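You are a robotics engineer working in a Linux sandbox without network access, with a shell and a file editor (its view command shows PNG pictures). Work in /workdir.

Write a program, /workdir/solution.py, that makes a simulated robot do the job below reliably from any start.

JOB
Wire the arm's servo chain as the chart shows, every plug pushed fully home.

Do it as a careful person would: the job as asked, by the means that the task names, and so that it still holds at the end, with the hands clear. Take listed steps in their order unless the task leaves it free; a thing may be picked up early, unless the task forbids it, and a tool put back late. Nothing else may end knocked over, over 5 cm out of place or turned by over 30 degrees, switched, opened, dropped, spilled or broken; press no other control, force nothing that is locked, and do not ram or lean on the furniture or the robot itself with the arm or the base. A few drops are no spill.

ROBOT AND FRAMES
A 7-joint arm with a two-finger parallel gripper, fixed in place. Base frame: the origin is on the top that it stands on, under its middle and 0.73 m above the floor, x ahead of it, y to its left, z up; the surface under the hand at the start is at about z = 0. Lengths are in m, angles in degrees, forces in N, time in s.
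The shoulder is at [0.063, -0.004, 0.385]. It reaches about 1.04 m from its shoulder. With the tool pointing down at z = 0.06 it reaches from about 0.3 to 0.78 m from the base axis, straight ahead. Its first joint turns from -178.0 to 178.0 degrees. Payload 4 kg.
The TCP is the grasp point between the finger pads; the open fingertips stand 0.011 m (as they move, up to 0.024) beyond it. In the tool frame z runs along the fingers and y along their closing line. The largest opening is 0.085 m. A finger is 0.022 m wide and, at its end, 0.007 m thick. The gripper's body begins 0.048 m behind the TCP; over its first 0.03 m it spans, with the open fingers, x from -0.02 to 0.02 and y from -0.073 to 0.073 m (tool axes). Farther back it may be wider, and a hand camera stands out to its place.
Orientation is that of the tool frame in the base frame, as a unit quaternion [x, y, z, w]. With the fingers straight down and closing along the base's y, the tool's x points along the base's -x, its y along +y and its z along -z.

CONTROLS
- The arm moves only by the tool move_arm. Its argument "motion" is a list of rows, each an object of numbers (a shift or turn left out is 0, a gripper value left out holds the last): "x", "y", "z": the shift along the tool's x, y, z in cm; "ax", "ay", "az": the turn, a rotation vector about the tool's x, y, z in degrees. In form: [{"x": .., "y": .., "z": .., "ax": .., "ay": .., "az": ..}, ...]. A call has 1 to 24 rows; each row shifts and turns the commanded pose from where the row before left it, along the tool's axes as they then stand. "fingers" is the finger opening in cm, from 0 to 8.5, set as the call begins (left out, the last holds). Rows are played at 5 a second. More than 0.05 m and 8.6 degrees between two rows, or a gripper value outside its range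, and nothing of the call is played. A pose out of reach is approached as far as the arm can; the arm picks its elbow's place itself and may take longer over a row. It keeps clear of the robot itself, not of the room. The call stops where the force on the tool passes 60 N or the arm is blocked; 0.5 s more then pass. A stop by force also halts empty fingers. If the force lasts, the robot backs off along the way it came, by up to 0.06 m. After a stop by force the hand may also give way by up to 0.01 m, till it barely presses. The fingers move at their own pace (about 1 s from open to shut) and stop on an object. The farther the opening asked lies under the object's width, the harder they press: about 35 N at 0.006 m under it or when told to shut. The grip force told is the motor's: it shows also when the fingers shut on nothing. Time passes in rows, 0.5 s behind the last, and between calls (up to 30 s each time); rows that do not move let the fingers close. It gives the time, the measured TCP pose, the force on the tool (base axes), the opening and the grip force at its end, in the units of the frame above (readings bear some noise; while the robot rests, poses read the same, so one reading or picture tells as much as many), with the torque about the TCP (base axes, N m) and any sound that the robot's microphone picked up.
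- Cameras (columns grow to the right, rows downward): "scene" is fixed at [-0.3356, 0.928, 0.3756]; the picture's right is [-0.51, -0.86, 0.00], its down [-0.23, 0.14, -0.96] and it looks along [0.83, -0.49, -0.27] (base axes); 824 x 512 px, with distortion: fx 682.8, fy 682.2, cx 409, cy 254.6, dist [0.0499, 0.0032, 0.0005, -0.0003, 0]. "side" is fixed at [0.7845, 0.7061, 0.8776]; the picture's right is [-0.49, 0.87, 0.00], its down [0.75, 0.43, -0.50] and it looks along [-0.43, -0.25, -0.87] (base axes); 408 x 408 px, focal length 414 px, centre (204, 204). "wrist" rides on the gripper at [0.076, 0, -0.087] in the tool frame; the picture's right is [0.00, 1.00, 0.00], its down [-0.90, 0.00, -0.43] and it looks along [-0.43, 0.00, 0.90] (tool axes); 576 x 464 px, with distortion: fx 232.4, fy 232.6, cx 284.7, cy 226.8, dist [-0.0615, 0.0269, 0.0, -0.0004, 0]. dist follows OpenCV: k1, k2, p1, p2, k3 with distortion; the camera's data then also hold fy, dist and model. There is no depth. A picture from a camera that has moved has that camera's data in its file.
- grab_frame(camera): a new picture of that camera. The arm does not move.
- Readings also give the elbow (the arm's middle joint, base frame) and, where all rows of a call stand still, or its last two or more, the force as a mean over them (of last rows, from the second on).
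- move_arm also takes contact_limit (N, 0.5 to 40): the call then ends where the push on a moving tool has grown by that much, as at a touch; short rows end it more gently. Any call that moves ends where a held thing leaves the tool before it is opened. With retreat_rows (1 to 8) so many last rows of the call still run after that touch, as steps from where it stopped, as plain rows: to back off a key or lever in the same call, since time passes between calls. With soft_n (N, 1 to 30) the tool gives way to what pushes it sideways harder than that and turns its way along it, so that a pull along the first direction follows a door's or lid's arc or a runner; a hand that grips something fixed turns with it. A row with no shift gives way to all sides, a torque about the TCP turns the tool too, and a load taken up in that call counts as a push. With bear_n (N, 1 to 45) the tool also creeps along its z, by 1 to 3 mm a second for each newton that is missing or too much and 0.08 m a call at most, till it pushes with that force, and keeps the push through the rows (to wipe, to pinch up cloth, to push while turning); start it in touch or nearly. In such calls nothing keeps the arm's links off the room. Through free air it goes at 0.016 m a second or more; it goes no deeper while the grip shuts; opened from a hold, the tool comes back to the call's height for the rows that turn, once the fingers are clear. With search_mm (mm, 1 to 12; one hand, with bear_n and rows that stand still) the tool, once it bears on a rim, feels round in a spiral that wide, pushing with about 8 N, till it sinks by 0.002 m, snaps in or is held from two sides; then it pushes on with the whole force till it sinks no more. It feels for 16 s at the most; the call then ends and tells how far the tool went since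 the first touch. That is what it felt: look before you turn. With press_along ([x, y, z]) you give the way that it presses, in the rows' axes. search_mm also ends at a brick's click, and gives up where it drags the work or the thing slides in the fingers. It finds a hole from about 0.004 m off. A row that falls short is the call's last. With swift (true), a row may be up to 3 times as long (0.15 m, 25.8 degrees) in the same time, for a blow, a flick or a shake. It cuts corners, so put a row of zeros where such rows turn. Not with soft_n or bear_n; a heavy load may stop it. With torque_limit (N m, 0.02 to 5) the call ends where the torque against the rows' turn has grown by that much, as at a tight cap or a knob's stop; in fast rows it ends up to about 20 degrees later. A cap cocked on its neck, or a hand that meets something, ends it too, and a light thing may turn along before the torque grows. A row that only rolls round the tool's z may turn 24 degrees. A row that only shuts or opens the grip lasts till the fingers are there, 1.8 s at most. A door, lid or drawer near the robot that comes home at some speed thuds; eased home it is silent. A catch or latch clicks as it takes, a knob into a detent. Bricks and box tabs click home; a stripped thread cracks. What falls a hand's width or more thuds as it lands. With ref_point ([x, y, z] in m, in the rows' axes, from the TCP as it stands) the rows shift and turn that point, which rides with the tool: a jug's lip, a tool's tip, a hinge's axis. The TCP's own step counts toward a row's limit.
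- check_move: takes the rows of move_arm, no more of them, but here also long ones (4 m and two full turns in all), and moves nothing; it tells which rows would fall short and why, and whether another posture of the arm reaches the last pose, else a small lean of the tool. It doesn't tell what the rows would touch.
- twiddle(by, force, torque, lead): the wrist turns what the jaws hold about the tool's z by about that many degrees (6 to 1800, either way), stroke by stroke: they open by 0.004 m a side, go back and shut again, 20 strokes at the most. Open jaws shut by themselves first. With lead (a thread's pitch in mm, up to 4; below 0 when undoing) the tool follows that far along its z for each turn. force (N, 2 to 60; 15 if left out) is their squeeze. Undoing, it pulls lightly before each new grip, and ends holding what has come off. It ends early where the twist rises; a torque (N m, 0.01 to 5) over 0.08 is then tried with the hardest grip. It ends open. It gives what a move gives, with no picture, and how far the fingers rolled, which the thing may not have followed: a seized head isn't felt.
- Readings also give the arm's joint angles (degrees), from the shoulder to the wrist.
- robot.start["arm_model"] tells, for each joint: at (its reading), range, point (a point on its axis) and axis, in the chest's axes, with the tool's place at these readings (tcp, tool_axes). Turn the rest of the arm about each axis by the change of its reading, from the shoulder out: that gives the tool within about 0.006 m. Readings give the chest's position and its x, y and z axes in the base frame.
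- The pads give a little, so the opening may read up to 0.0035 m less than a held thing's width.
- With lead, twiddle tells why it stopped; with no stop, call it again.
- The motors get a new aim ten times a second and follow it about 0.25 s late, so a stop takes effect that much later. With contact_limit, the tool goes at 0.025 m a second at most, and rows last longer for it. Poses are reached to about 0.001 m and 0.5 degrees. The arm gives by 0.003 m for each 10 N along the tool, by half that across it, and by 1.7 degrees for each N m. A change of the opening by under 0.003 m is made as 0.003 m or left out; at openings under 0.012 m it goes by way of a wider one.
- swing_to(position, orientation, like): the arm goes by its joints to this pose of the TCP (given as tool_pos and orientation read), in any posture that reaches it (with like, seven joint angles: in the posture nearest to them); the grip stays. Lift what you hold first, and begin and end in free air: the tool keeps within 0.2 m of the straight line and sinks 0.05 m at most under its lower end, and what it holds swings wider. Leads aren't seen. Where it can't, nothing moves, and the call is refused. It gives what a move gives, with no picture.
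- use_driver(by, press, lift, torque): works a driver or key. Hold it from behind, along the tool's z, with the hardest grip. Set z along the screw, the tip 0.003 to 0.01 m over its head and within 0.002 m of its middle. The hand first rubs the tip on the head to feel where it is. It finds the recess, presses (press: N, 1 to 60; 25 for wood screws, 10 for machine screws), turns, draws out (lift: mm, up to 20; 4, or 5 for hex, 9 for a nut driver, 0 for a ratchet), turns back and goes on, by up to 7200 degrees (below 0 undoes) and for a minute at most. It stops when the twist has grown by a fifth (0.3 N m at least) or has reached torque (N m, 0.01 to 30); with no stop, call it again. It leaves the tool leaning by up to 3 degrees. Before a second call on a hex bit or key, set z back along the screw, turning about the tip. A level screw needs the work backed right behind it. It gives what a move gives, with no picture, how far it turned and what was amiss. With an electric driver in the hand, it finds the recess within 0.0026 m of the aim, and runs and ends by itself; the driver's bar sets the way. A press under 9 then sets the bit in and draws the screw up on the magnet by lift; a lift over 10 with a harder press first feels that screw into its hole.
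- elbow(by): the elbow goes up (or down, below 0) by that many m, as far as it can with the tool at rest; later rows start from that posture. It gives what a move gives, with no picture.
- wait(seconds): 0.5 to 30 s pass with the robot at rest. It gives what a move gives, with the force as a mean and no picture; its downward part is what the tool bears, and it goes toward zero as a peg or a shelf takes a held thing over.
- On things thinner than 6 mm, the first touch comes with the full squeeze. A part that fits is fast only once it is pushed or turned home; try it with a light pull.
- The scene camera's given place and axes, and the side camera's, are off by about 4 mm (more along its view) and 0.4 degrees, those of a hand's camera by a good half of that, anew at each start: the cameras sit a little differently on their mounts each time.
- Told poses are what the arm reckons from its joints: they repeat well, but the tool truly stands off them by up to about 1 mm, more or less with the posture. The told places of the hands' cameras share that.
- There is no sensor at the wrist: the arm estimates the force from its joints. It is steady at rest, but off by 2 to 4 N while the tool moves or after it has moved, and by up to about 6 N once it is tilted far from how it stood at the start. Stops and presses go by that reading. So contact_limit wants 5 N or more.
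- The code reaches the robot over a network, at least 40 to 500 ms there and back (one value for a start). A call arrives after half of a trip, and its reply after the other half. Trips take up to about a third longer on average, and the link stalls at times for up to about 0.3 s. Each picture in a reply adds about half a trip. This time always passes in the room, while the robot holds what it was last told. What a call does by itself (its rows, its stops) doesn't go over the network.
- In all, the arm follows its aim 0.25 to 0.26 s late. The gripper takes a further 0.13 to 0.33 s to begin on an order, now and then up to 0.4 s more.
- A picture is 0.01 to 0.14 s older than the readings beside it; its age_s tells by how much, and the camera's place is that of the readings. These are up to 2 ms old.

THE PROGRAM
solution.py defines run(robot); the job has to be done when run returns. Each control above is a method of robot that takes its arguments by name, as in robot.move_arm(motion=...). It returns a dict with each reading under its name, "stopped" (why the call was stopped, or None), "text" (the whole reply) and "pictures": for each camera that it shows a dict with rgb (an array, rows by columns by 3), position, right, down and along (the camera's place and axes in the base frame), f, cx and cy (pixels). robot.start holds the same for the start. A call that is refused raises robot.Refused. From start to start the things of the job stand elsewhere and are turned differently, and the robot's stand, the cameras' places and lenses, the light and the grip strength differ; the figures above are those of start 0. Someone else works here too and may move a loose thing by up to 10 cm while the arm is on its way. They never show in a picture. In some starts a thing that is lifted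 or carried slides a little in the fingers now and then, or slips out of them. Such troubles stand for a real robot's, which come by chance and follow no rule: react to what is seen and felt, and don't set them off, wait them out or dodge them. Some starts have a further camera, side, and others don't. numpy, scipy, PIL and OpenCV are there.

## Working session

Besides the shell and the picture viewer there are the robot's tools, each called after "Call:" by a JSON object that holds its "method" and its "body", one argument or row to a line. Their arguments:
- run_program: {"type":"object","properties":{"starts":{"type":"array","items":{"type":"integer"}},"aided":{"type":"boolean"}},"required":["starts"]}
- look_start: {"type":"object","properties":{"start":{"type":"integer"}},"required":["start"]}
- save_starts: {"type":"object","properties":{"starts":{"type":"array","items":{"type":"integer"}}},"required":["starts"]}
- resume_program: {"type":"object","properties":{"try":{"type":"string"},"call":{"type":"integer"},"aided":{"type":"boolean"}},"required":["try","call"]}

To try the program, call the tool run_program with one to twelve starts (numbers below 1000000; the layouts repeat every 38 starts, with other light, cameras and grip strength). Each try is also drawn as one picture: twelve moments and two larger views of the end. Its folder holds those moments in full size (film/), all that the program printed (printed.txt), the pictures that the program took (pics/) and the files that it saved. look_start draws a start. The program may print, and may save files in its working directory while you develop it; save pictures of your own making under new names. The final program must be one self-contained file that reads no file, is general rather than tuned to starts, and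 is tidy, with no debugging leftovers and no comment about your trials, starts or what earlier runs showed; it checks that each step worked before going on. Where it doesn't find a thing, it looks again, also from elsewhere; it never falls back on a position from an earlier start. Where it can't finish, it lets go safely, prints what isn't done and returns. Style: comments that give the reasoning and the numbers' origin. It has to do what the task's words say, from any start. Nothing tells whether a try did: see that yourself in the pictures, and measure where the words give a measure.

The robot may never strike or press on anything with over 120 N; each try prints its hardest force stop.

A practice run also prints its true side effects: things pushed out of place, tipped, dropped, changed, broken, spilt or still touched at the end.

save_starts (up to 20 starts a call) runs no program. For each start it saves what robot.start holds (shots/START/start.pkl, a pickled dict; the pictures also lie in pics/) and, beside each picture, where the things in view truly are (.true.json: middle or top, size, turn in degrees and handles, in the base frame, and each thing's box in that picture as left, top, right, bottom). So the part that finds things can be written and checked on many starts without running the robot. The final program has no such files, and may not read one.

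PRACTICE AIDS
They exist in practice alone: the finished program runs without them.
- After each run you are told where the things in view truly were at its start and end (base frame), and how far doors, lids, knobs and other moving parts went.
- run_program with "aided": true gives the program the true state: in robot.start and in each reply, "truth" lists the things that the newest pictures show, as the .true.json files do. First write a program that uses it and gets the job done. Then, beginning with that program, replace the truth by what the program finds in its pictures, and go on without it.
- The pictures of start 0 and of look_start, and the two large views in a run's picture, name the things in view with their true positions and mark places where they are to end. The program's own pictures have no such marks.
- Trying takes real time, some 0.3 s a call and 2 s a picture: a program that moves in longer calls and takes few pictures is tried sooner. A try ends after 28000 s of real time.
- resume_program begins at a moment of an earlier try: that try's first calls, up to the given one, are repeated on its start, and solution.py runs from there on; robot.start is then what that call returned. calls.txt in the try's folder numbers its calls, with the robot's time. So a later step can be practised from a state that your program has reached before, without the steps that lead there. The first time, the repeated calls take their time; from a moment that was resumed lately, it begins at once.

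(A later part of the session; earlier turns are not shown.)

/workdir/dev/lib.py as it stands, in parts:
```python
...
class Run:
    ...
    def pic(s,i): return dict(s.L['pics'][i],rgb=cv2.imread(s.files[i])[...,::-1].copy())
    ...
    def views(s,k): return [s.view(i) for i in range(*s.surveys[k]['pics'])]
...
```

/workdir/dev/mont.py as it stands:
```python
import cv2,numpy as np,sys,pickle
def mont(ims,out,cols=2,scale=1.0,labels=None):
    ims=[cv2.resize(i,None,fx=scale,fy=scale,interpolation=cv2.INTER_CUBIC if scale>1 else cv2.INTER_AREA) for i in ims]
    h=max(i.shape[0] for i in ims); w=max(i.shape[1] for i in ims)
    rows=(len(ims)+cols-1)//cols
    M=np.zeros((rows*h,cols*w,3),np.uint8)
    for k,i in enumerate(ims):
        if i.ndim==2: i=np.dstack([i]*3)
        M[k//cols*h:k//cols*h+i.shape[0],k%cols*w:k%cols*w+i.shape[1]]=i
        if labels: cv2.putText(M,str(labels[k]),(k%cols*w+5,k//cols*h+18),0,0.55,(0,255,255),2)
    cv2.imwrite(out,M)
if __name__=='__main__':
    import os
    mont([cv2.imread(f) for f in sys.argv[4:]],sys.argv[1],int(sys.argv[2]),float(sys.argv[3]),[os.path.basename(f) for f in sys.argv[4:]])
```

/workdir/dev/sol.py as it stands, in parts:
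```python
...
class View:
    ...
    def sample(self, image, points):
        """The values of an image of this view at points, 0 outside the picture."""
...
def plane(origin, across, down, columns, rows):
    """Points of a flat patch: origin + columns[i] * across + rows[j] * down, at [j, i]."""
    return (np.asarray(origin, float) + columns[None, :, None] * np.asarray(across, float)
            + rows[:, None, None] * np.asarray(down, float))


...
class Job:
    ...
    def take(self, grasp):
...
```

Call:
{"method": "run_program", "body": {
  "starts": [0,1,2,3],
  "aided": true
}}

```text
start 0: the program ran to its end; ended at 930 s after 442 calls; force stops 0; side effects: none; picture: runs/014_start0/film.png
truly, at the start (base frame, m): power lead middle [0.614, 0.551, 0.003]; power plug middle [0.598, 0.446, 0.008], turned 158.0 degrees; power plug middle [0.553, 0.464, 0.008], turned 158.0 degrees; bus lead middle [0.427, 0.568, 0.003]; bus plug middle [0.458, 0.465, 0.008], turned -176.0 degrees; bus plug middle [0.41, 0.462, 0.008], turned -176.0 degrees; bus lead middle [0.328, 0.503, 0.003]; bus plug middle [0.357, 0.399, 0.008], turned -177.0 degrees; bus plug middle [0.309, 0.397, 0.008], turned -177.0 degrees; bus lead middle [0.181, 0.55, 0.004]; bus plug middle [0.208, 0.446, 0.008], turned -178.0 degrees; bus plug middle [0.159, 0.444, 0.008], turned -179.0 degrees; bus lead middle [0.137, 0.473, 0.003]; bus plug middle [0.192, 0.38, 0.008], turned -164.0 degrees; bus plug middle [0.146, 0.366, 0.008], turned -162.0 degrees; wiring chart middle [0.345, 0.107, 0.133], turned 169.0 degrees
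truly, at the end (base frame, m): power lead middle [0.551, 0.427, 0.022]; power plug middle [0.595, 0.327, 0.042], turned 180.0 degrees; power plug middle [0.507, 0.327, 0.042], turned 179.0 degrees; bus lead middle [0.39, 0.419, 0.024]; bus plug middle [0.473, 0.326, 0.042], turned -180.0 degrees; bus plug middle [0.297, 0.326, 0.042], turned 180.0 degrees; bus lead middle [0.333, 0.424, 0.021]; bus plug middle [0.399, 0.326, 0.042], turned -180.0 degrees; bus plug middle [0.263, 0.325, 0.042], turned 180.0 degrees; bus lead middle [0.285, 0.42, 0.023]; bus plug middle [0.365, 0.326, 0.042], turned -180.0 degrees; bus plug middle [0.195, 0.326, 0.042], turned 179.0 degrees; bus lead middle [0.127, 0.428, 0.022]; bus plug middle [0.161, 0.325, 0.042], turned 180.0 degrees; bus plug middle [0.093, 0.326, 0.042], turned -180.0 degrees; target cube middle [0.79, 0.281, 0.016], turned -165.0 degrees
2 OUT to 3 IN: the plug did not sit right in the fingers
2 OUT to 3 IN: the plug did not sit right in the fingers
2 OUT to 3 IN: the plug did not sit right in the fingers
All five leads are plugged in.

start 1: the program ran to its end; ended at 1100 s after 476 calls; force stops 0; side effects: none; picture: runs/014_start1/film.png
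truly, at the start (base frame, m): power lead middle [0.605, 0.489, 0.003]; power plug middle [0.575, 0.387, 0.008], turned 150.0 degrees; power plug middle [0.533, 0.411, 0.008], turned 150.0 degrees; bus lead middle [0.439, 0.51, 0.004]; bus plug middle [0.476, 0.409, 0.008], turned -175.0 degrees; bus plug middle [0.426, 0.404, 0.008], turned -171.0 degrees; bus lead middle [0.396, 0.521, 0.004]; bus plug middle [0.37, 0.416, 0.008], turned 151.0 degrees; bus plug middle [0.327, 0.44, 0.008], turned 160.0 degrees; bus lead middle [0.168, 0.523, 0.003]; bus plug middle [0.244, 0.446, 0.008], turned -148.0 degrees; bus plug middle [0.203, 0.421, 0.008], turned -148.0 degrees; bus lead middle [0.08, 0.553, 0.003]; bus plug middle [0.112, 0.451, 0.008], turned -176.0 degrees; bus plug middle [0.064, 0.447, 0.008], turned -176.0 degrees; ballast slug middle [-0.135, 0.395, 0.015], turned 90.0 degrees
truly, at the end (base frame, m): power lead middle [0.55, 0.427, 0.022]; power plug middle [0.595, 0.327, 0.042], turned -180.0 degrees; power plug middle [0.507, 0.327, 0.042], turned -180.0 degrees; bus lead middle [0.393, 0.419, 0.024]; bus plug middle [0.473, 0.326, 0.042], turned -180.0 degrees; bus plug middle [0.299, 0.329, 0.042], turned 174.0 degrees; bus lead middle [0.328, 0.423, 0.021]; bus plug middle [0.399, 0.326, 0.042], turned -180.0 degrees; bus plug middle [0.263, 0.326, 0.042], turned -180.0 degrees; bus lead middle [0.28, 0.421, 0.025]; bus plug middle [0.365, 0.326, 0.042], turned -180.0 degrees; bus plug middle [0.195, 0.326, 0.042], turned 180.0 degrees; bus lead middle [0.127, 0.428, 0.022]; bus plug middle [0.161, 0.326, 0.042], turned -180.0 degrees; bus plug middle [0.093, 0.326, 0.042], turned 180.0 degrees; target cube middle [0.79, 0.281, 0.016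], turned -165.0 degrees
1 OUT to 2 IN: the plug did not sit right in the fingers
1 OUT to 2 IN: the fingers did not close on the lead alone
1 OUT to 2 IN: the fingers did not close on the lead alone
1 OUT to 2 IN: the cable was caught
1 OUT to 2 IN: the fingers did not close on the lead alone
All five leads are plugged in.

start 2: the program ran to its end; ended at 1141 s after 457 calls; force stops 0; side effects: none; picture: runs/014_start2/film.png
truly, at the start (base frame, m): power lead middle [0.62, -0.047, 0.003]; power plug middle [0.519, -0.014, 0.008], turned 59.0 degrees; power plug middle [0.544, 0.027, 0.008], turned 59.0 degrees; bus lead middle [0.667, 0.115, 0.003]; bus plug middle [0.562, 0.136, 0.008], turned 66.0 degrees; bus plug middle [0.581, 0.18, 0.008], turned 66.0 degrees; bus lead middle [0.614, 0.325, 0.004]; bus plug middle [0.513, 0.277, 0.008], turned 107.0 degrees; bus plug middle [0.513, 0.319, 0.008], turned 108.0 degrees; bus lead middle [0.587, 0.385, 0.004]; bus plug middle [0.479, 0.392, 0.008], turned 76.0 degrees; bus plug middle [0.493, 0.432, 0.008], turned 76.0 degrees; bus lead middle [0.659, 0.593, 0.003]; bus plug middle [0.591, 0.509, 0.008], turned 128.0 degrees; bus plug middle [0.562, 0.547, 0.008], turned 128.0 degrees; wiring chart middle [0.246, 0.181, 0.133], turned 88.0 degrees
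truly, at the end (base frame, m): power lead middle [0.527, 0.049, 0.022]; power plug middle [0.427, 0.005, 0.042], turned 90.0 degrees; power plug middle [0.427, 0.093, 0.042], turned 90.0 degrees; bus lead middle [0.52, 0.214, 0.024]; bus plug middle [0.425, 0.127, 0.042], turned 90.0 degrees; bus plug middle [0.426, 0.303, 0.042], turned 89.0 degrees; bus lead middle [0.524, 0.268, 0.022]; bus plug middle [0.426, 0.201, 0.042], turned 90.0 degrees; bus plug middle [0.426, 0.337, 0.042], turned 90.0 degrees; bus lead middle [0.536, 0.339, 0.019]; bus plug middle [0.509, 0.443, 0.008], turned -75.0 degrees; bus plug middle [0.532, 0.437, 0.01], turned -75.0 degrees; bus lead middle [0.659, 0.593, 0.003]; bus plug middle [0.591, 0.509, 0.008], turned 128.0 degrees; bus plug middle [0.562, 0.547, 0.008], turned 128.0 degrees; board spacer middle [0.56, 0.735, 0.008], turned 0.0 degrees
2 OUT to 3 IN: the plug did not sit right in the fingers
2 OUT to 3 IN: the plug did not sit right in the fingers
2 OUT to 3 IN: the plug did not sit right in the fingers
2 OUT to 3 IN: the plug did not sit right in the fingers
2 OUT to 3 IN: the plug did not sit right in the fingers
Stopped: 2 OUT to 3 IN would not go in.

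start 3: the program ran to its end; ended at 851 s after 386 calls; force stops 0; side effects: none; picture: runs/014_start3/film.png
truly, at the start (base frame, m): power lead middle [0.697, -0.078, 0.003]; power plug middle [0.592, -0.067, 0.008], turned 71.0 degrees; power plug middle [0.607, -0.022, 0.008], turned 71.0 degrees; bus lead middle [0.675, 0.035, 0.003]; bus plug middle [0.572, 0.063, 0.008], turned 62.0 degrees; bus plug middle [0.594, 0.105, 0.008], turned 62.0 degrees; bus lead middle [0.569, 0.157, 0.003]; bus plug middle [0.462, 0.16, 0.008], turned 75.0 degrees; bus plug middle [0.474, 0.206, 0.008], turned 75.0 degrees; bus lead middle [0.578, 0.354, 0.003]; bus plug middle [0.497, 0.284, 0.008], turned 118.0 degrees; bus plug middle [0.474, 0.326, 0.008], turned 118.0 degrees; bus lead middle [0.599, 0.431, 0.003]; bus plug middle [0.496, 0.4, 0.008], turned 93.0 degrees; bus plug middle [0.493, 0.448, 0.008], turned 93.0 degrees; wiring chart middle [0.239, 0.264, 0.133], turned 86.0 degrees
truly, at the end (base frame, m): power lead middle [0.527, -0.052, 0.022]; power plug middle [0.427, -0.095, 0.042], turned 90.0 degrees; power plug middle [0.427, -0.007, 0.042], turned 89.0 degrees; bus lead middle [0.52, 0.116, 0.024]; bus plug middle [0.425, 0.027, 0.042], turned 90.0 degrees; bus plug middle [0.425, 0.203, 0.042], turned 90.0 degrees; bus lead middle [0.524, 0.168, 0.022]; bus plug middle [0.426, 0.101, 0.042], turned 90.0 degrees; bus plug middle [0.425, 0.237, 0.042], turned 90.0 degrees; bus lead middle [0.521, 0.219, 0.025]; bus plug middle [0.425, 0.135, 0.042], turned 90.0 degrees; bus plug middle [0.426, 0.305, 0.042], turned 90.0 degrees; bus lead middle [0.528, 0.372, 0.022]; bus plug middle [0.426, 0.339, 0.042], turned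 90.0 degrees; bus plug middle [0.425, 0.407, 0.042], turned 90.0 degrees; target cube middle [0.381, -0.29, 0.016], turned 105.0 degrees
The plug has come out of socket 5.
All five leads are plugged in.
```

```bash
cd /workdir; cat > tr.sh <<'E'
# only the steps that were not plain
for r in "$@"; do echo "== $r"; grep -v -e survey -e '   mv' -e ' close' /workdir/runs/$r/trace.txt | cut -c8-100 | sed 's/take p-\?0 r-\?0 o32 c0.0/take/; s/plug_in RETRY.*//; s/ pics.*//' | tr '\n' ';' | sed 's/next /\n/g' | sed 's/ y-\?[012] t\(89\|9[01]\)\]/]/g' | grep -v -E '^[0-9]+<-[^;]*; take( p-?[0-9]+ r-?0 o[0-9]+ c0.[0-4])? w1[56].[0-9]; got#[0-9]+ \[[-0-9 ]*\]; pre#[0-9]+ \[-?[0-9]+ -?[01] (19|2[012])\]; home;$' | cut -c1-300; done
E
sh tr.sh 014_start{0,1,2,3}
```

```text
== 014_start0

5<-(149 184 8|4) ; take w15.8; got#31 [-7 0 20]; pre#32 [-8 1 22 y-0 t92]; home;
6<-(73 291 8|-33) ; take p0 r0 o32 c0.6 w15.8 e0,32,12; got#58 [-8 1 21]; pre#59 [-9 1 20]; home;
7<-(130 436 8|-14) ; take p6 r-8 o32 c0.8 w16.6; got#76 [-16 1 24]; pre#77 [-16 1 24]; blocked; blocked; blocked; blocked; blocked; blocked; !stop1;;
7<-(118 436 8|-57) ; take p-12 r-8 o32 c1.2 w16.9; got#85 [-11 1 21]; pre#86 [-12 1 21]; stuck; !stop1;;
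7<-(121 434 8|-61) ; take p0 r0 o25 c0.2 w16.6; got#94 [4 1 21]; shifted to (117.2 441.4 190.1|-60 -0 -0);
7<-(164 390 8|-70) ; take p-12 r-8 o32 c1.2 w16.9; got#102 [-12 -0 20]; pre#103 [-12 -0 21]; blocked; blocked; blocked; blocked; blocked; blocked;;
7<-(161 390 13|-71) ; take p-4 r-0 o32 c0.0 w15.8; got#116 [-6 1 22]; pre#117 [-7 0 22 y-1 t92]; home;
8<-(78 372 8|42) ; take p0 r0 o32 c0.6 w15.8 e40,0,0; got#134 [-7 -0 20]; pre#135 [-7 1 21]; home;
== 014_start1

6<-(88 308 8|-23) ; take p12 r-15 o32 c2.0 w16.8; got#49 [-10 -2 28]; pre#50 [-9 -2 29]; blocked; stuck; !stop4;;
3<-(72 295 11|-32) SHIFT;
3<-(76 304 8|-44) SHIFT; take p0 r0 o20 c1.1 w3.2; got#65 [-97 2 21 y2 t87]; shifted to (141.9 234.5 190.1|-47 -0 -0);
3<-(89 285 8|-53) ; !stop2;
3<-(83 280 8|-51) ; take p6 r-15 o32 c2.1 w16.8 e40,-0,0; got#89 [-8 -1 26]; !stop2; !stop4;;
3<-(117 229 12|-45) SHIFT; take p0 r0 o20 c0.9 w3.2; got#97 [-18 -71 17 y-96 t85]; shifted to (186.2 196.9 189.9|49 0 -0);
3<-(137 238 8|-57) ; take p0 r0 o20 c0.8 w3.2; got#105 [-39 -46 17 y-72 t90]; shifted to (186.1 200.9 189.9|16 0 0);
3<-(153 203 8|25) ;
3<-(126 189 8|20) ; take p0 r0 o26 c0.8 w15.9 e-40,0,0; got#120 [-6 -0 21]; pre#121 [-6 -0 21]; home;
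== 014_start2

5<-(168 173 8|-24) ; take w16.1; got#31 [-6 -0 21]; pre#32 [-6 0 22 y0 t93]; home;
4<-(86 433 8|-57) ; take w15.1; got#67 [-6 0 21]; pre#68 [-6 0 21 y44 t90]; blocked; blocked; blocked; blocked; blocked; blocked;;
4<-(54 413 8|-50) ; take p6 r0 o22 c0.4 w14.9; got#81 [-6 -0 20 y-91 t86]; pre#82 [-6 -0 20 y-88 t86]; blocked; blocked; blocked; blocked; blocked; blocked; !stop3;;
7<-(85 418 8|-66) ; take p0 r0 o13 c0.9 w2.9; got#90 [-38 2 20 y-87 t89]; shifted to (100.3 384.8 189.6|-67 0 -0);
4<-(57 412 8|-54) ; take p12 r0 o32 c0.2 w15.1; got#98 [-6 -1 21 y-25 t90]; pre#99 [-6 -1 21 y74 t91]; blocked; blocked; blocked; blocked; blocked; blocked;;
4<-(57 411 8|-56) ; take p12 r0 o32 c0.2 w14.9; got#107 [-7 0 22 y-11 t90]; pre#108 [-6 0 22 y101 t90]; blocked; blocked; blocked; blocked; blocked; blocked;;
4<-(58 409 8|-59) ; take p15 r0 o32 c0.3 w14.9; got#116 [-6 -0 21 y-103 t90]; shifted to (82.6 369.2 185.3|-59 15 0);
7<-(116 431 8|-78) ; take p12 r-15 o32 c1.6 w16.1; got#124 [-5 -1 28 y180 t90]; pre#125 [-4 -1 27 y-176 t90]; blocked; blocked; stuck; !stop2;;
== 014_start3

3<-(26 259 8|-15) ; take p6 r0 o32 c0.8 w16.0; got#49 [-13 -1 22]; pre#50 [-12 -1 22]; home;
6<-(35 305 8|-21) SHIFT; take p0 r0 o20 c0.8 w2.7; got#58 [-40 -1 20]; !stop3; shifted to (67.6 292.3 189.9|-21 0 -0);
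6<-(39 306 8|-23) SHIFT; take p15 r0 o32 c0.8 w16.0; got#66 [-18 -0 25]; !pop; shifted to (90.7 283.8 185.0|-23 15 -0);
5<-(49 354 8|-42) SHIFT; take p30 r15 o25 c1.1 w16.0; got#74 [-5 -1 29]; shifted to (88.5 269.2 166.8|-42 30 15);
```

```bash
cd /workdir/dev; cat > sv.py <<'E'
from lib import *
r=Run(sys.argv[1]); ims=[];lab=[]
for a in sys.argv[2:]:
    if a[0]=='s':
        k=int(a[1:]); vs=r.views(k)[-5:]
        # top-down mosaic on the plane z=0.012 from the inner views
        P=plane((0,0,0.012),(0,-1,0),(-1,0,0),np.arange(-0.56,-0.06,0.0009),np.arange(-0.26,0.01,0.0009))
        v=min(vs,key=lambda v:np.linalg.norm(v.position[:2]-(0.05,0.3)))
        im=v.sample(v.rgb,P)[...,::-1]; im=(255*(np.clip(im/np.percentile(im,99),0,1))**0.8).astype(np.uint8).copy()
        cols=[(0,255,255),(255,0,0),(255,0,255),(0,140,255),(255,255,0),(0,255,0)]
        for (pl,cab,c),col in zip(r.surveys[k]['leads'],cols):
            q=v.position+(cab-v.position)*((v.position[2]-0.012)/(v.position[2]-cab[:,2:]))
            for x,y,_ in q[::3]: cv2.circle(im,(int((0.56-y)/0.0009),int((0.26-x)/0.0009)),1,col,-1)
        ims.append(im)
    else: ims.append(cv2.resize(r.pic(int(a))['rgb'][90:330,64:508,::-1],(556,300),interpolation=cv2.INTER_CUBIC))
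    lab.append(a)
mont(ims,'/workdir/m.png',3 if len(ims)>4 or len(ims)==3 else 2,1.0,lab)
E
python sv.py 014_start2 s4 s5 s6 65 66 67; cp ../m.png ../m1.png; python sv.py 014_start0 s6 75 76 s7 s8 s9
```

```text
(no output)
```

View /workdir/m1.png

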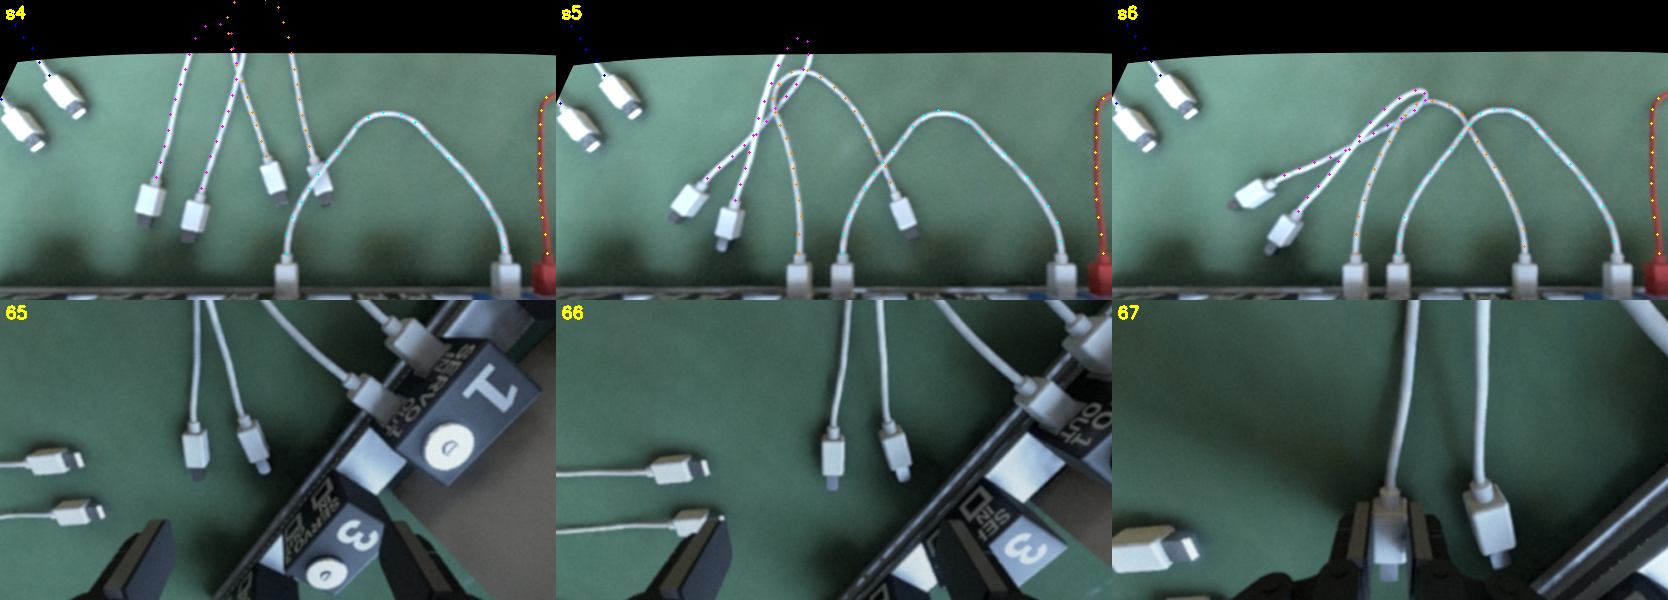

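View /workdir/m.png

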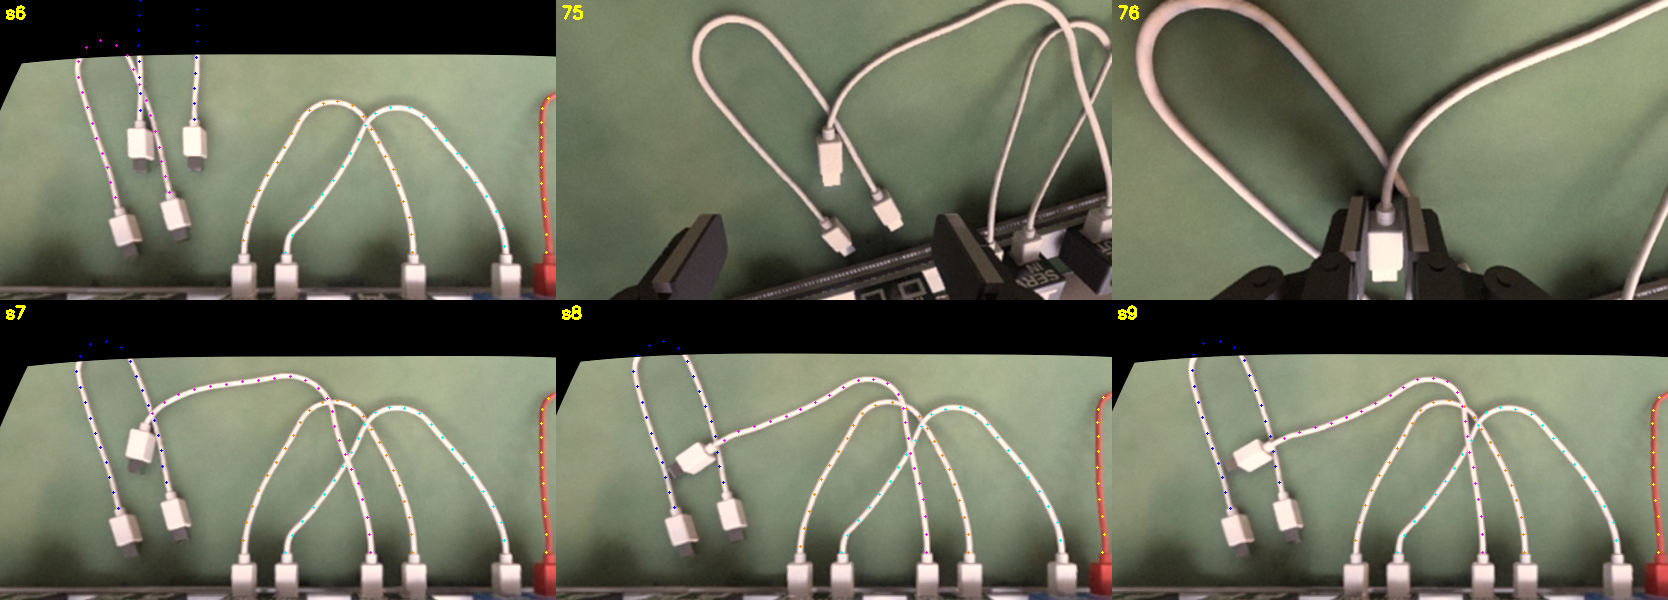

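```bash
cd /workdir; grep -A8 -e 'pre#86' runs/014_start0/trace.txt | cut -c9-100; grep -A7 -e 'pre#103' runs/014_start0/trace.txt | cut -c9-100; cd dev; python - <<'E'
from lib import *
ims=[]
for n,i in (('014_start0',59),('014_start0',77),('014_start0',86),('014_start0',103),('014_start1',50)):
    r=Run(n); ims.append(cv2.resize(r.pic(i)['rgb'][220:360,235:335,::-1],None,fx=3.5,fy=3.5,interpolation=cv2.INTER_CUBIC))
mont([(255*(i/255.)**0.7).astype(np.uint8) for i in ims],'/workdir/m.png',5,1.0,list('abcde'))
E
```

```text
pre#86 [-12 1 21 y-0 t89]
  mv (20.1 403.1 65.2|-0 -12 -8) at (26.8 403.9 65.9|0 -13 -8) F [ 6.9  2.2 -4. ] w 16.6  
  mv (12.1 403.1 65.2|0 -10 -8) at (26.8 404.1 65.8|0 -13 -8) F [17.1  3.5 -5.6] w 16.6  
  mv (7.7 403.1 65.2|0 -10 -8) at (26.5 404.2 66.4|1 -13 -8) F [22.   3.1 -8.3] w 16.6  
  mv (4.0 403.1 65.2|0 -10 -8) at (25.9 404.5 67.6|0 -13 -8) F [26.9  4.1 -7.6] w 16.6  
  mv (1.7 403.1 65.2|0 -9 -8) at (24.9 404.5 69.1|1 -13 -8) F [27.   4.6 -5. ] w 16.6  
  mv (-2.8 403.1 65.2|0 -9 -8) at (23.4 404.5 70.8|1 -13 -8) F [29.3  4.3 -1.8] w 16.6  
stuck
!stop1
pre#103 [-12 -0 21 y0 t90]
  mv (20.4 403.5 64.6|0 -12 -8) at (27.2 404.1 65.2|0 -13 -8) F [13.   2.8 -2.3] w 16.6  
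  mv (16.9 403.5 64.6|0 -10 -8) at (27.4 404.2 65.0|1 -12 -8) F [18.8  1.2 -4.8] w 16.6  
blocked
  mv (20.4 403.8 67.7|0 -12 -8) at (29.5 403.8 68.7|0 -13 -8) F [15.2  0.7 -2.8] w 16.6  
blocked
  mv (20.4 403.0 61.5|-0 -12 -8) at (29.5 403.1 62.5|0 -13 -8) F [17.6  0.1 -1.4] w 16.6  
blocked
```

View /workdir/m.png

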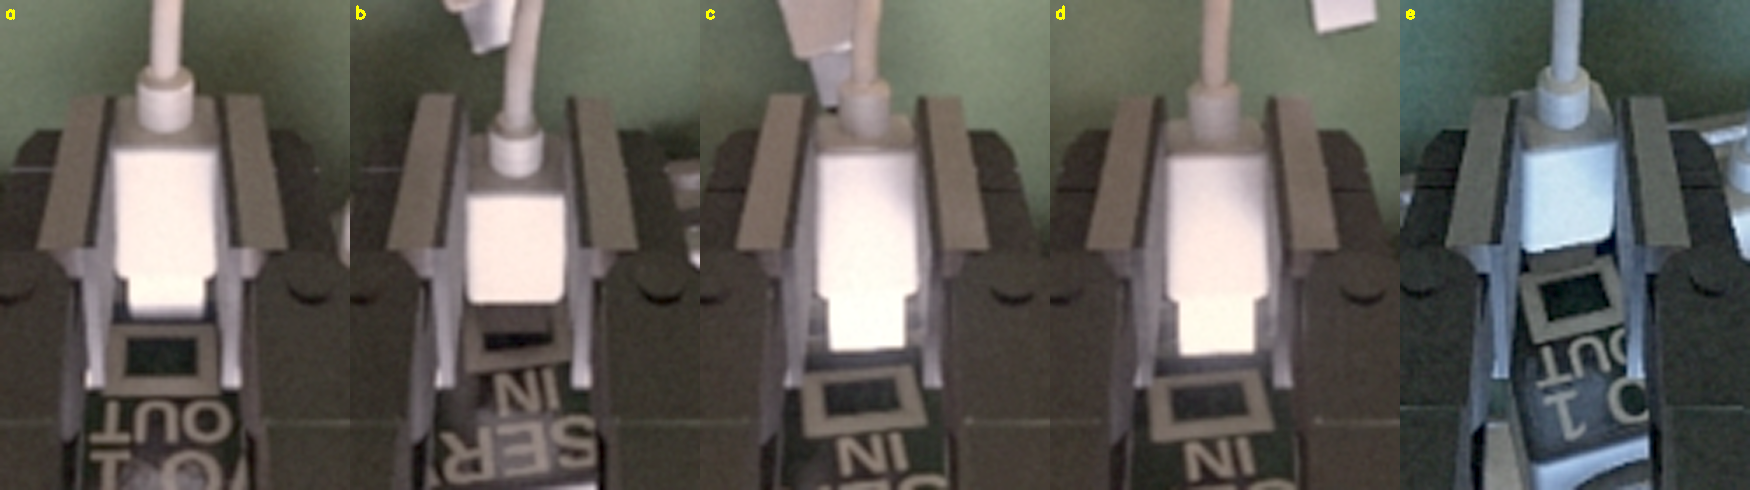

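```bash
cd /workdir; ls; wc -l src/*; cat mk.sh tr.sh; cat src/a_head.py src/b_view.py
```

```text
dev
m.png
m1.png
mk.sh
pics
runs
shots
solution.py
src
start0
tr.sh
v
   95 src/a_head.py
   60 src/b_view.py
  208 src/c_rail.py
  308 src/d_plugs.py
  143 src/e_arm.py
  222 src/f_plan.py
  312 src/g_job.py
 1348 total
cd /workdir
if [ "$1" = final ]; then cat src/[a-y]_*.py > solution.py; else cat src/[a-y]_*.py dev/hook.py > solution.py; fi
python -m pyflakes solution.py 2>/dev/null; python -c "import ast;ast.parse(open('solution.py').read())"
# only the steps that were not plain
for r in "$@"; do echo "== $r"; grep -v -e survey -e '   mv' -e ' close' /workdir/runs/$r/trace.txt | cut -c8-100 | sed 's/take p-\?0 r-\?0 o32 c0.0/take/; s/plug_in RETRY.*//; s/ pics.*//' | tr '\n' ';' | sed 's/next /\n/g' | sed 's/ y-\?[012] t\(89\|9[01]\)\]/]/g' | grep -v -E '^[0-9]+<-[^;]*; take( p-?[0-9]+ r-?0 o[0-9]+ c0.[0-4])? w1[56].[0-9]; got#[0-9]+ \[[-0-9 ]*\]; pre#[0-9]+ \[-?[0-9]+ -?[01] (19|2[012])\]; home;$' | cut -c1-300; done
"""Wire the servo chain: the red lead from the battery's DC to the controller's DC, then
white leads from BUS to 1 IN, 1 OUT to 2 IN, 2 OUT to 3 IN and 3 OUT to 4 IN.

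The program finds the rail of modules, measures its sockets and reads the servos'
numbers. Before every plug it looks over the bench again, finds the plugs and follows
their cables in 3D, so that it knows which two belong together and what lies in the
fingers' way. It takes a plug from above, pushes it in level till it snaps, and checks.

Units are m, N and rad. After the rail is found, all places are in the rail's frame:
its origin is on the bench under the battery's socket, x points out of the modules'
faces, y along the rail towards the servos, z up.
"""
import functools
import itertools
from dataclasses import dataclass, replace

import cv2
import numpy as np
from scipy import ndimage, optimize, special
from scipy.spatial import distance
from scipy.spatial.transform import Rotation

# The rail, as measured in rectified pictures of the hand camera.
MODULE_Y = np.array([0.0, 0.105, 0.213, 0.315, 0.417, 0.519])  # battery, controller, servos
MODULE_WIDTH = np.array([0.060, 0.075, 0.064, 0.064, 0.064, 0.064])
MODULE_DEPTH = 0.042
MODULE_TOP = 0.073
RAIL_FRONT = 0.014  # of its foot plate
RAIL_HALF = 0.32  # half of its length
SOCKET_Z = 0.042
SOCKET_Y = np.concatenate([[0.0], (MODULE_Y[1:, None] + [-0.017, 0.017]).ravel()])
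DC_SOCKETS = (0, 1)
BUS_SOCKET = 2

# A plug, along its axis from the middle of its body towards the cable.
BODY_HALF = np.array([0.013, 0.008, 0.0075])
NOSE = {"white": 0.013, "red": 0.010}
SLEEVE_END = 0.021
CABLE_RADIUS = 0.002
CABLE_LENGTH = 0.335

UP = np.array([0.0, 0.0, 1.0])


class Trouble(Exception):
    """A step failed in a way that the program cannot mend."""


def heading(angle):
    """Level unit vectors for angles about z."""
    return np.stack([np.cos(angle), np.sin(angle), np.zeros_like(angle)], axis=-1)


def wrap(angle):
    return (angle + np.pi) % (2 * np.pi) - np.pi


def ramp(value, low, high):
    """0 at low, 1 at high, straight in between."""
    return np.clip((value - low) / (high - low), 0.0, 1.0)


def grid(*axes):
    """All combinations of the values along these axes, one to a row."""
    return np.stack(np.meshgrid(*axes, indexing="ij"), axis=-1).reshape(-1, len(axes))


def spread(reach, step):
    """Evenly spaced values from -reach to reach."""
    count = int(round(reach / step))
    return step * np.arange(-count, count + 1)


def placed(poses, points):
    """Points of a model, shape (m, 3), put at level poses (x, y, angle), shape (..., 3)."""
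    poses = np.asarray(poses, float)[..., None, :]
    cos, sin = np.cos(poses[..., 2]), np.sin(poses[..., 2])
    x = poses[..., 0] + cos * points[:, 0] - sin * points[:, 1]
    y = poses[..., 1] + sin * points[:, 0] + cos * points[:, 1]
    return np.stack([x, y, np.broadcast_to(points[:, 2], x.shape)], axis=-1)


def seen_from(poses, points):
    """The inverse of placed: points in the frames of level poses."""
    poses = np.asarray(poses, float)[..., None, :]
    cos, sin = np.cos(poses[..., 2]), np.sin(poses[..., 2])
    dx, dy = points[:, 0] - poses[..., 0], points[:, 1] - poses[..., 1]
    x, y = cos * dx + sin * dy, cos * dy - sin * dx
    return np.stack([x, y, np.broadcast_to(points[:, 2], x.shape)], axis=-1)


def turn_z(angle):
    return Rotation.from_rotvec(angle * UP).as_matrix()


# ---------------------------------------------------------------------------- pictures

# Half of the outline of the gripper in the hand camera, fingers wide open, with a margin
# for the camera's mount: (column - cx) / f and (row - cy) / f, from the middle outwards.
HAND_OUTLINE = np.array([(0.0, 0.66), (0.29, 0.64), (0.44, 0.70), (0.47, 0.58), (0.32, 0.30),
                         (0.32, 0.11), (0.45, 0.11), (0.68, 0.33), (1.08, 0.43), (1.50, 0.80),
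                         (1.50, 1.50), (0.0, 1.50)])


class View:
    """A picture with its camera, in the frame whose base pose is `frame` (x, y, angle).

    `mount` corrects the told camera: a shift and a rotation vector in its own axes.
    """

    def __init__(self, picture, frame=(0.0, 0.0, 0.0), mount=np.zeros(6), on_hand=True):
        self.rgb = np.asarray(picture["rgb"], np.float32)
        told = Rotation.from_matrix([picture["right"], picture["down"], picture["along"]])
        position = np.asarray(picture["position"], float) + told.as_matrix().T @ mount[:3]
        self.position = seen_from(frame, position[None])[0]
        self.axes = (Rotation.from_rotvec(mount[3:]) * told).as_matrix() @ turn_z(frame[2])
        self.focal = np.array([picture["f"], picture.get("fy", picture["f"])])
        self.centre = np.array([picture["cx"], picture["cy"]])
        self.dist = np.asarray(picture.get("dist", np.zeros(5)), float)
        self.clear = np.ones(self.rgb.shape[:2], np.float32)
        if on_hand:
            for side in (-1, 1):
                outline = HAND_OUTLINE * (side, 1) * self.focal + self.centre
                cv2.fillPoly(self.clear, [outline.round().astype(np.int32)], 0.0)

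    def project(self, points):
        """Pixels (column, row) of points; those behind the camera land far outside."""
        local = (np.asarray(points) - self.position) @ self.axes.T
        depth = np.maximum(local[..., 2], 1e-4)
        x, y = np.clip(local[..., 0] / depth, -3, 3), np.clip(local[..., 1] / depth, -3, 3)
        k1, k2, p1, p2, k3 = self.dist
        r2 = x * x + y * y
        radial = 1 + r2 * (k1 + r2 * (k2 + r2 * k3))
        column = x * radial + 2 * p1 * x * y + p2 * (r2 + 2 * x * x)
        row = y * radial + p1 * (r2 + 2 * y * y) + 2 * p2 * x * y
        pixels = np.stack([column, row], axis=-1) * self.focal + self.centre
        return np.where(local[..., 2:] > 1e-3, pixels, -1e4)

    def sample(self, image, points):
        """The values of an image of this view at points, 0 outside the picture."""
        pixels = self.project(points).astype(np.float32)
        flat = pixels.reshape(-1, 2)
        count = len(flat)
        width = 1024  # remap takes no map with a side over 32767
        flat = np.pad(flat, ((0, -count % width), (0, 0))).reshape(-1, width, 2)
        values = cv2.remap(image, flat, None, cv2.INTER_LINEAR)
        return values.reshape(-1, *image.shape[2:])[:count].reshape(pixels.shape[:-1] + image.shape[2:])


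def plane(origin, across, down, columns, rows):
    """Points of a flat patch: origin + columns[i] * across + rows[j] * down, at [j, i]."""
    return (np.asarray(origin, float) + columns[None, :, None] * np.asarray(across, float)
            + rows[:, None, None] * np.asarray(down, float))
```

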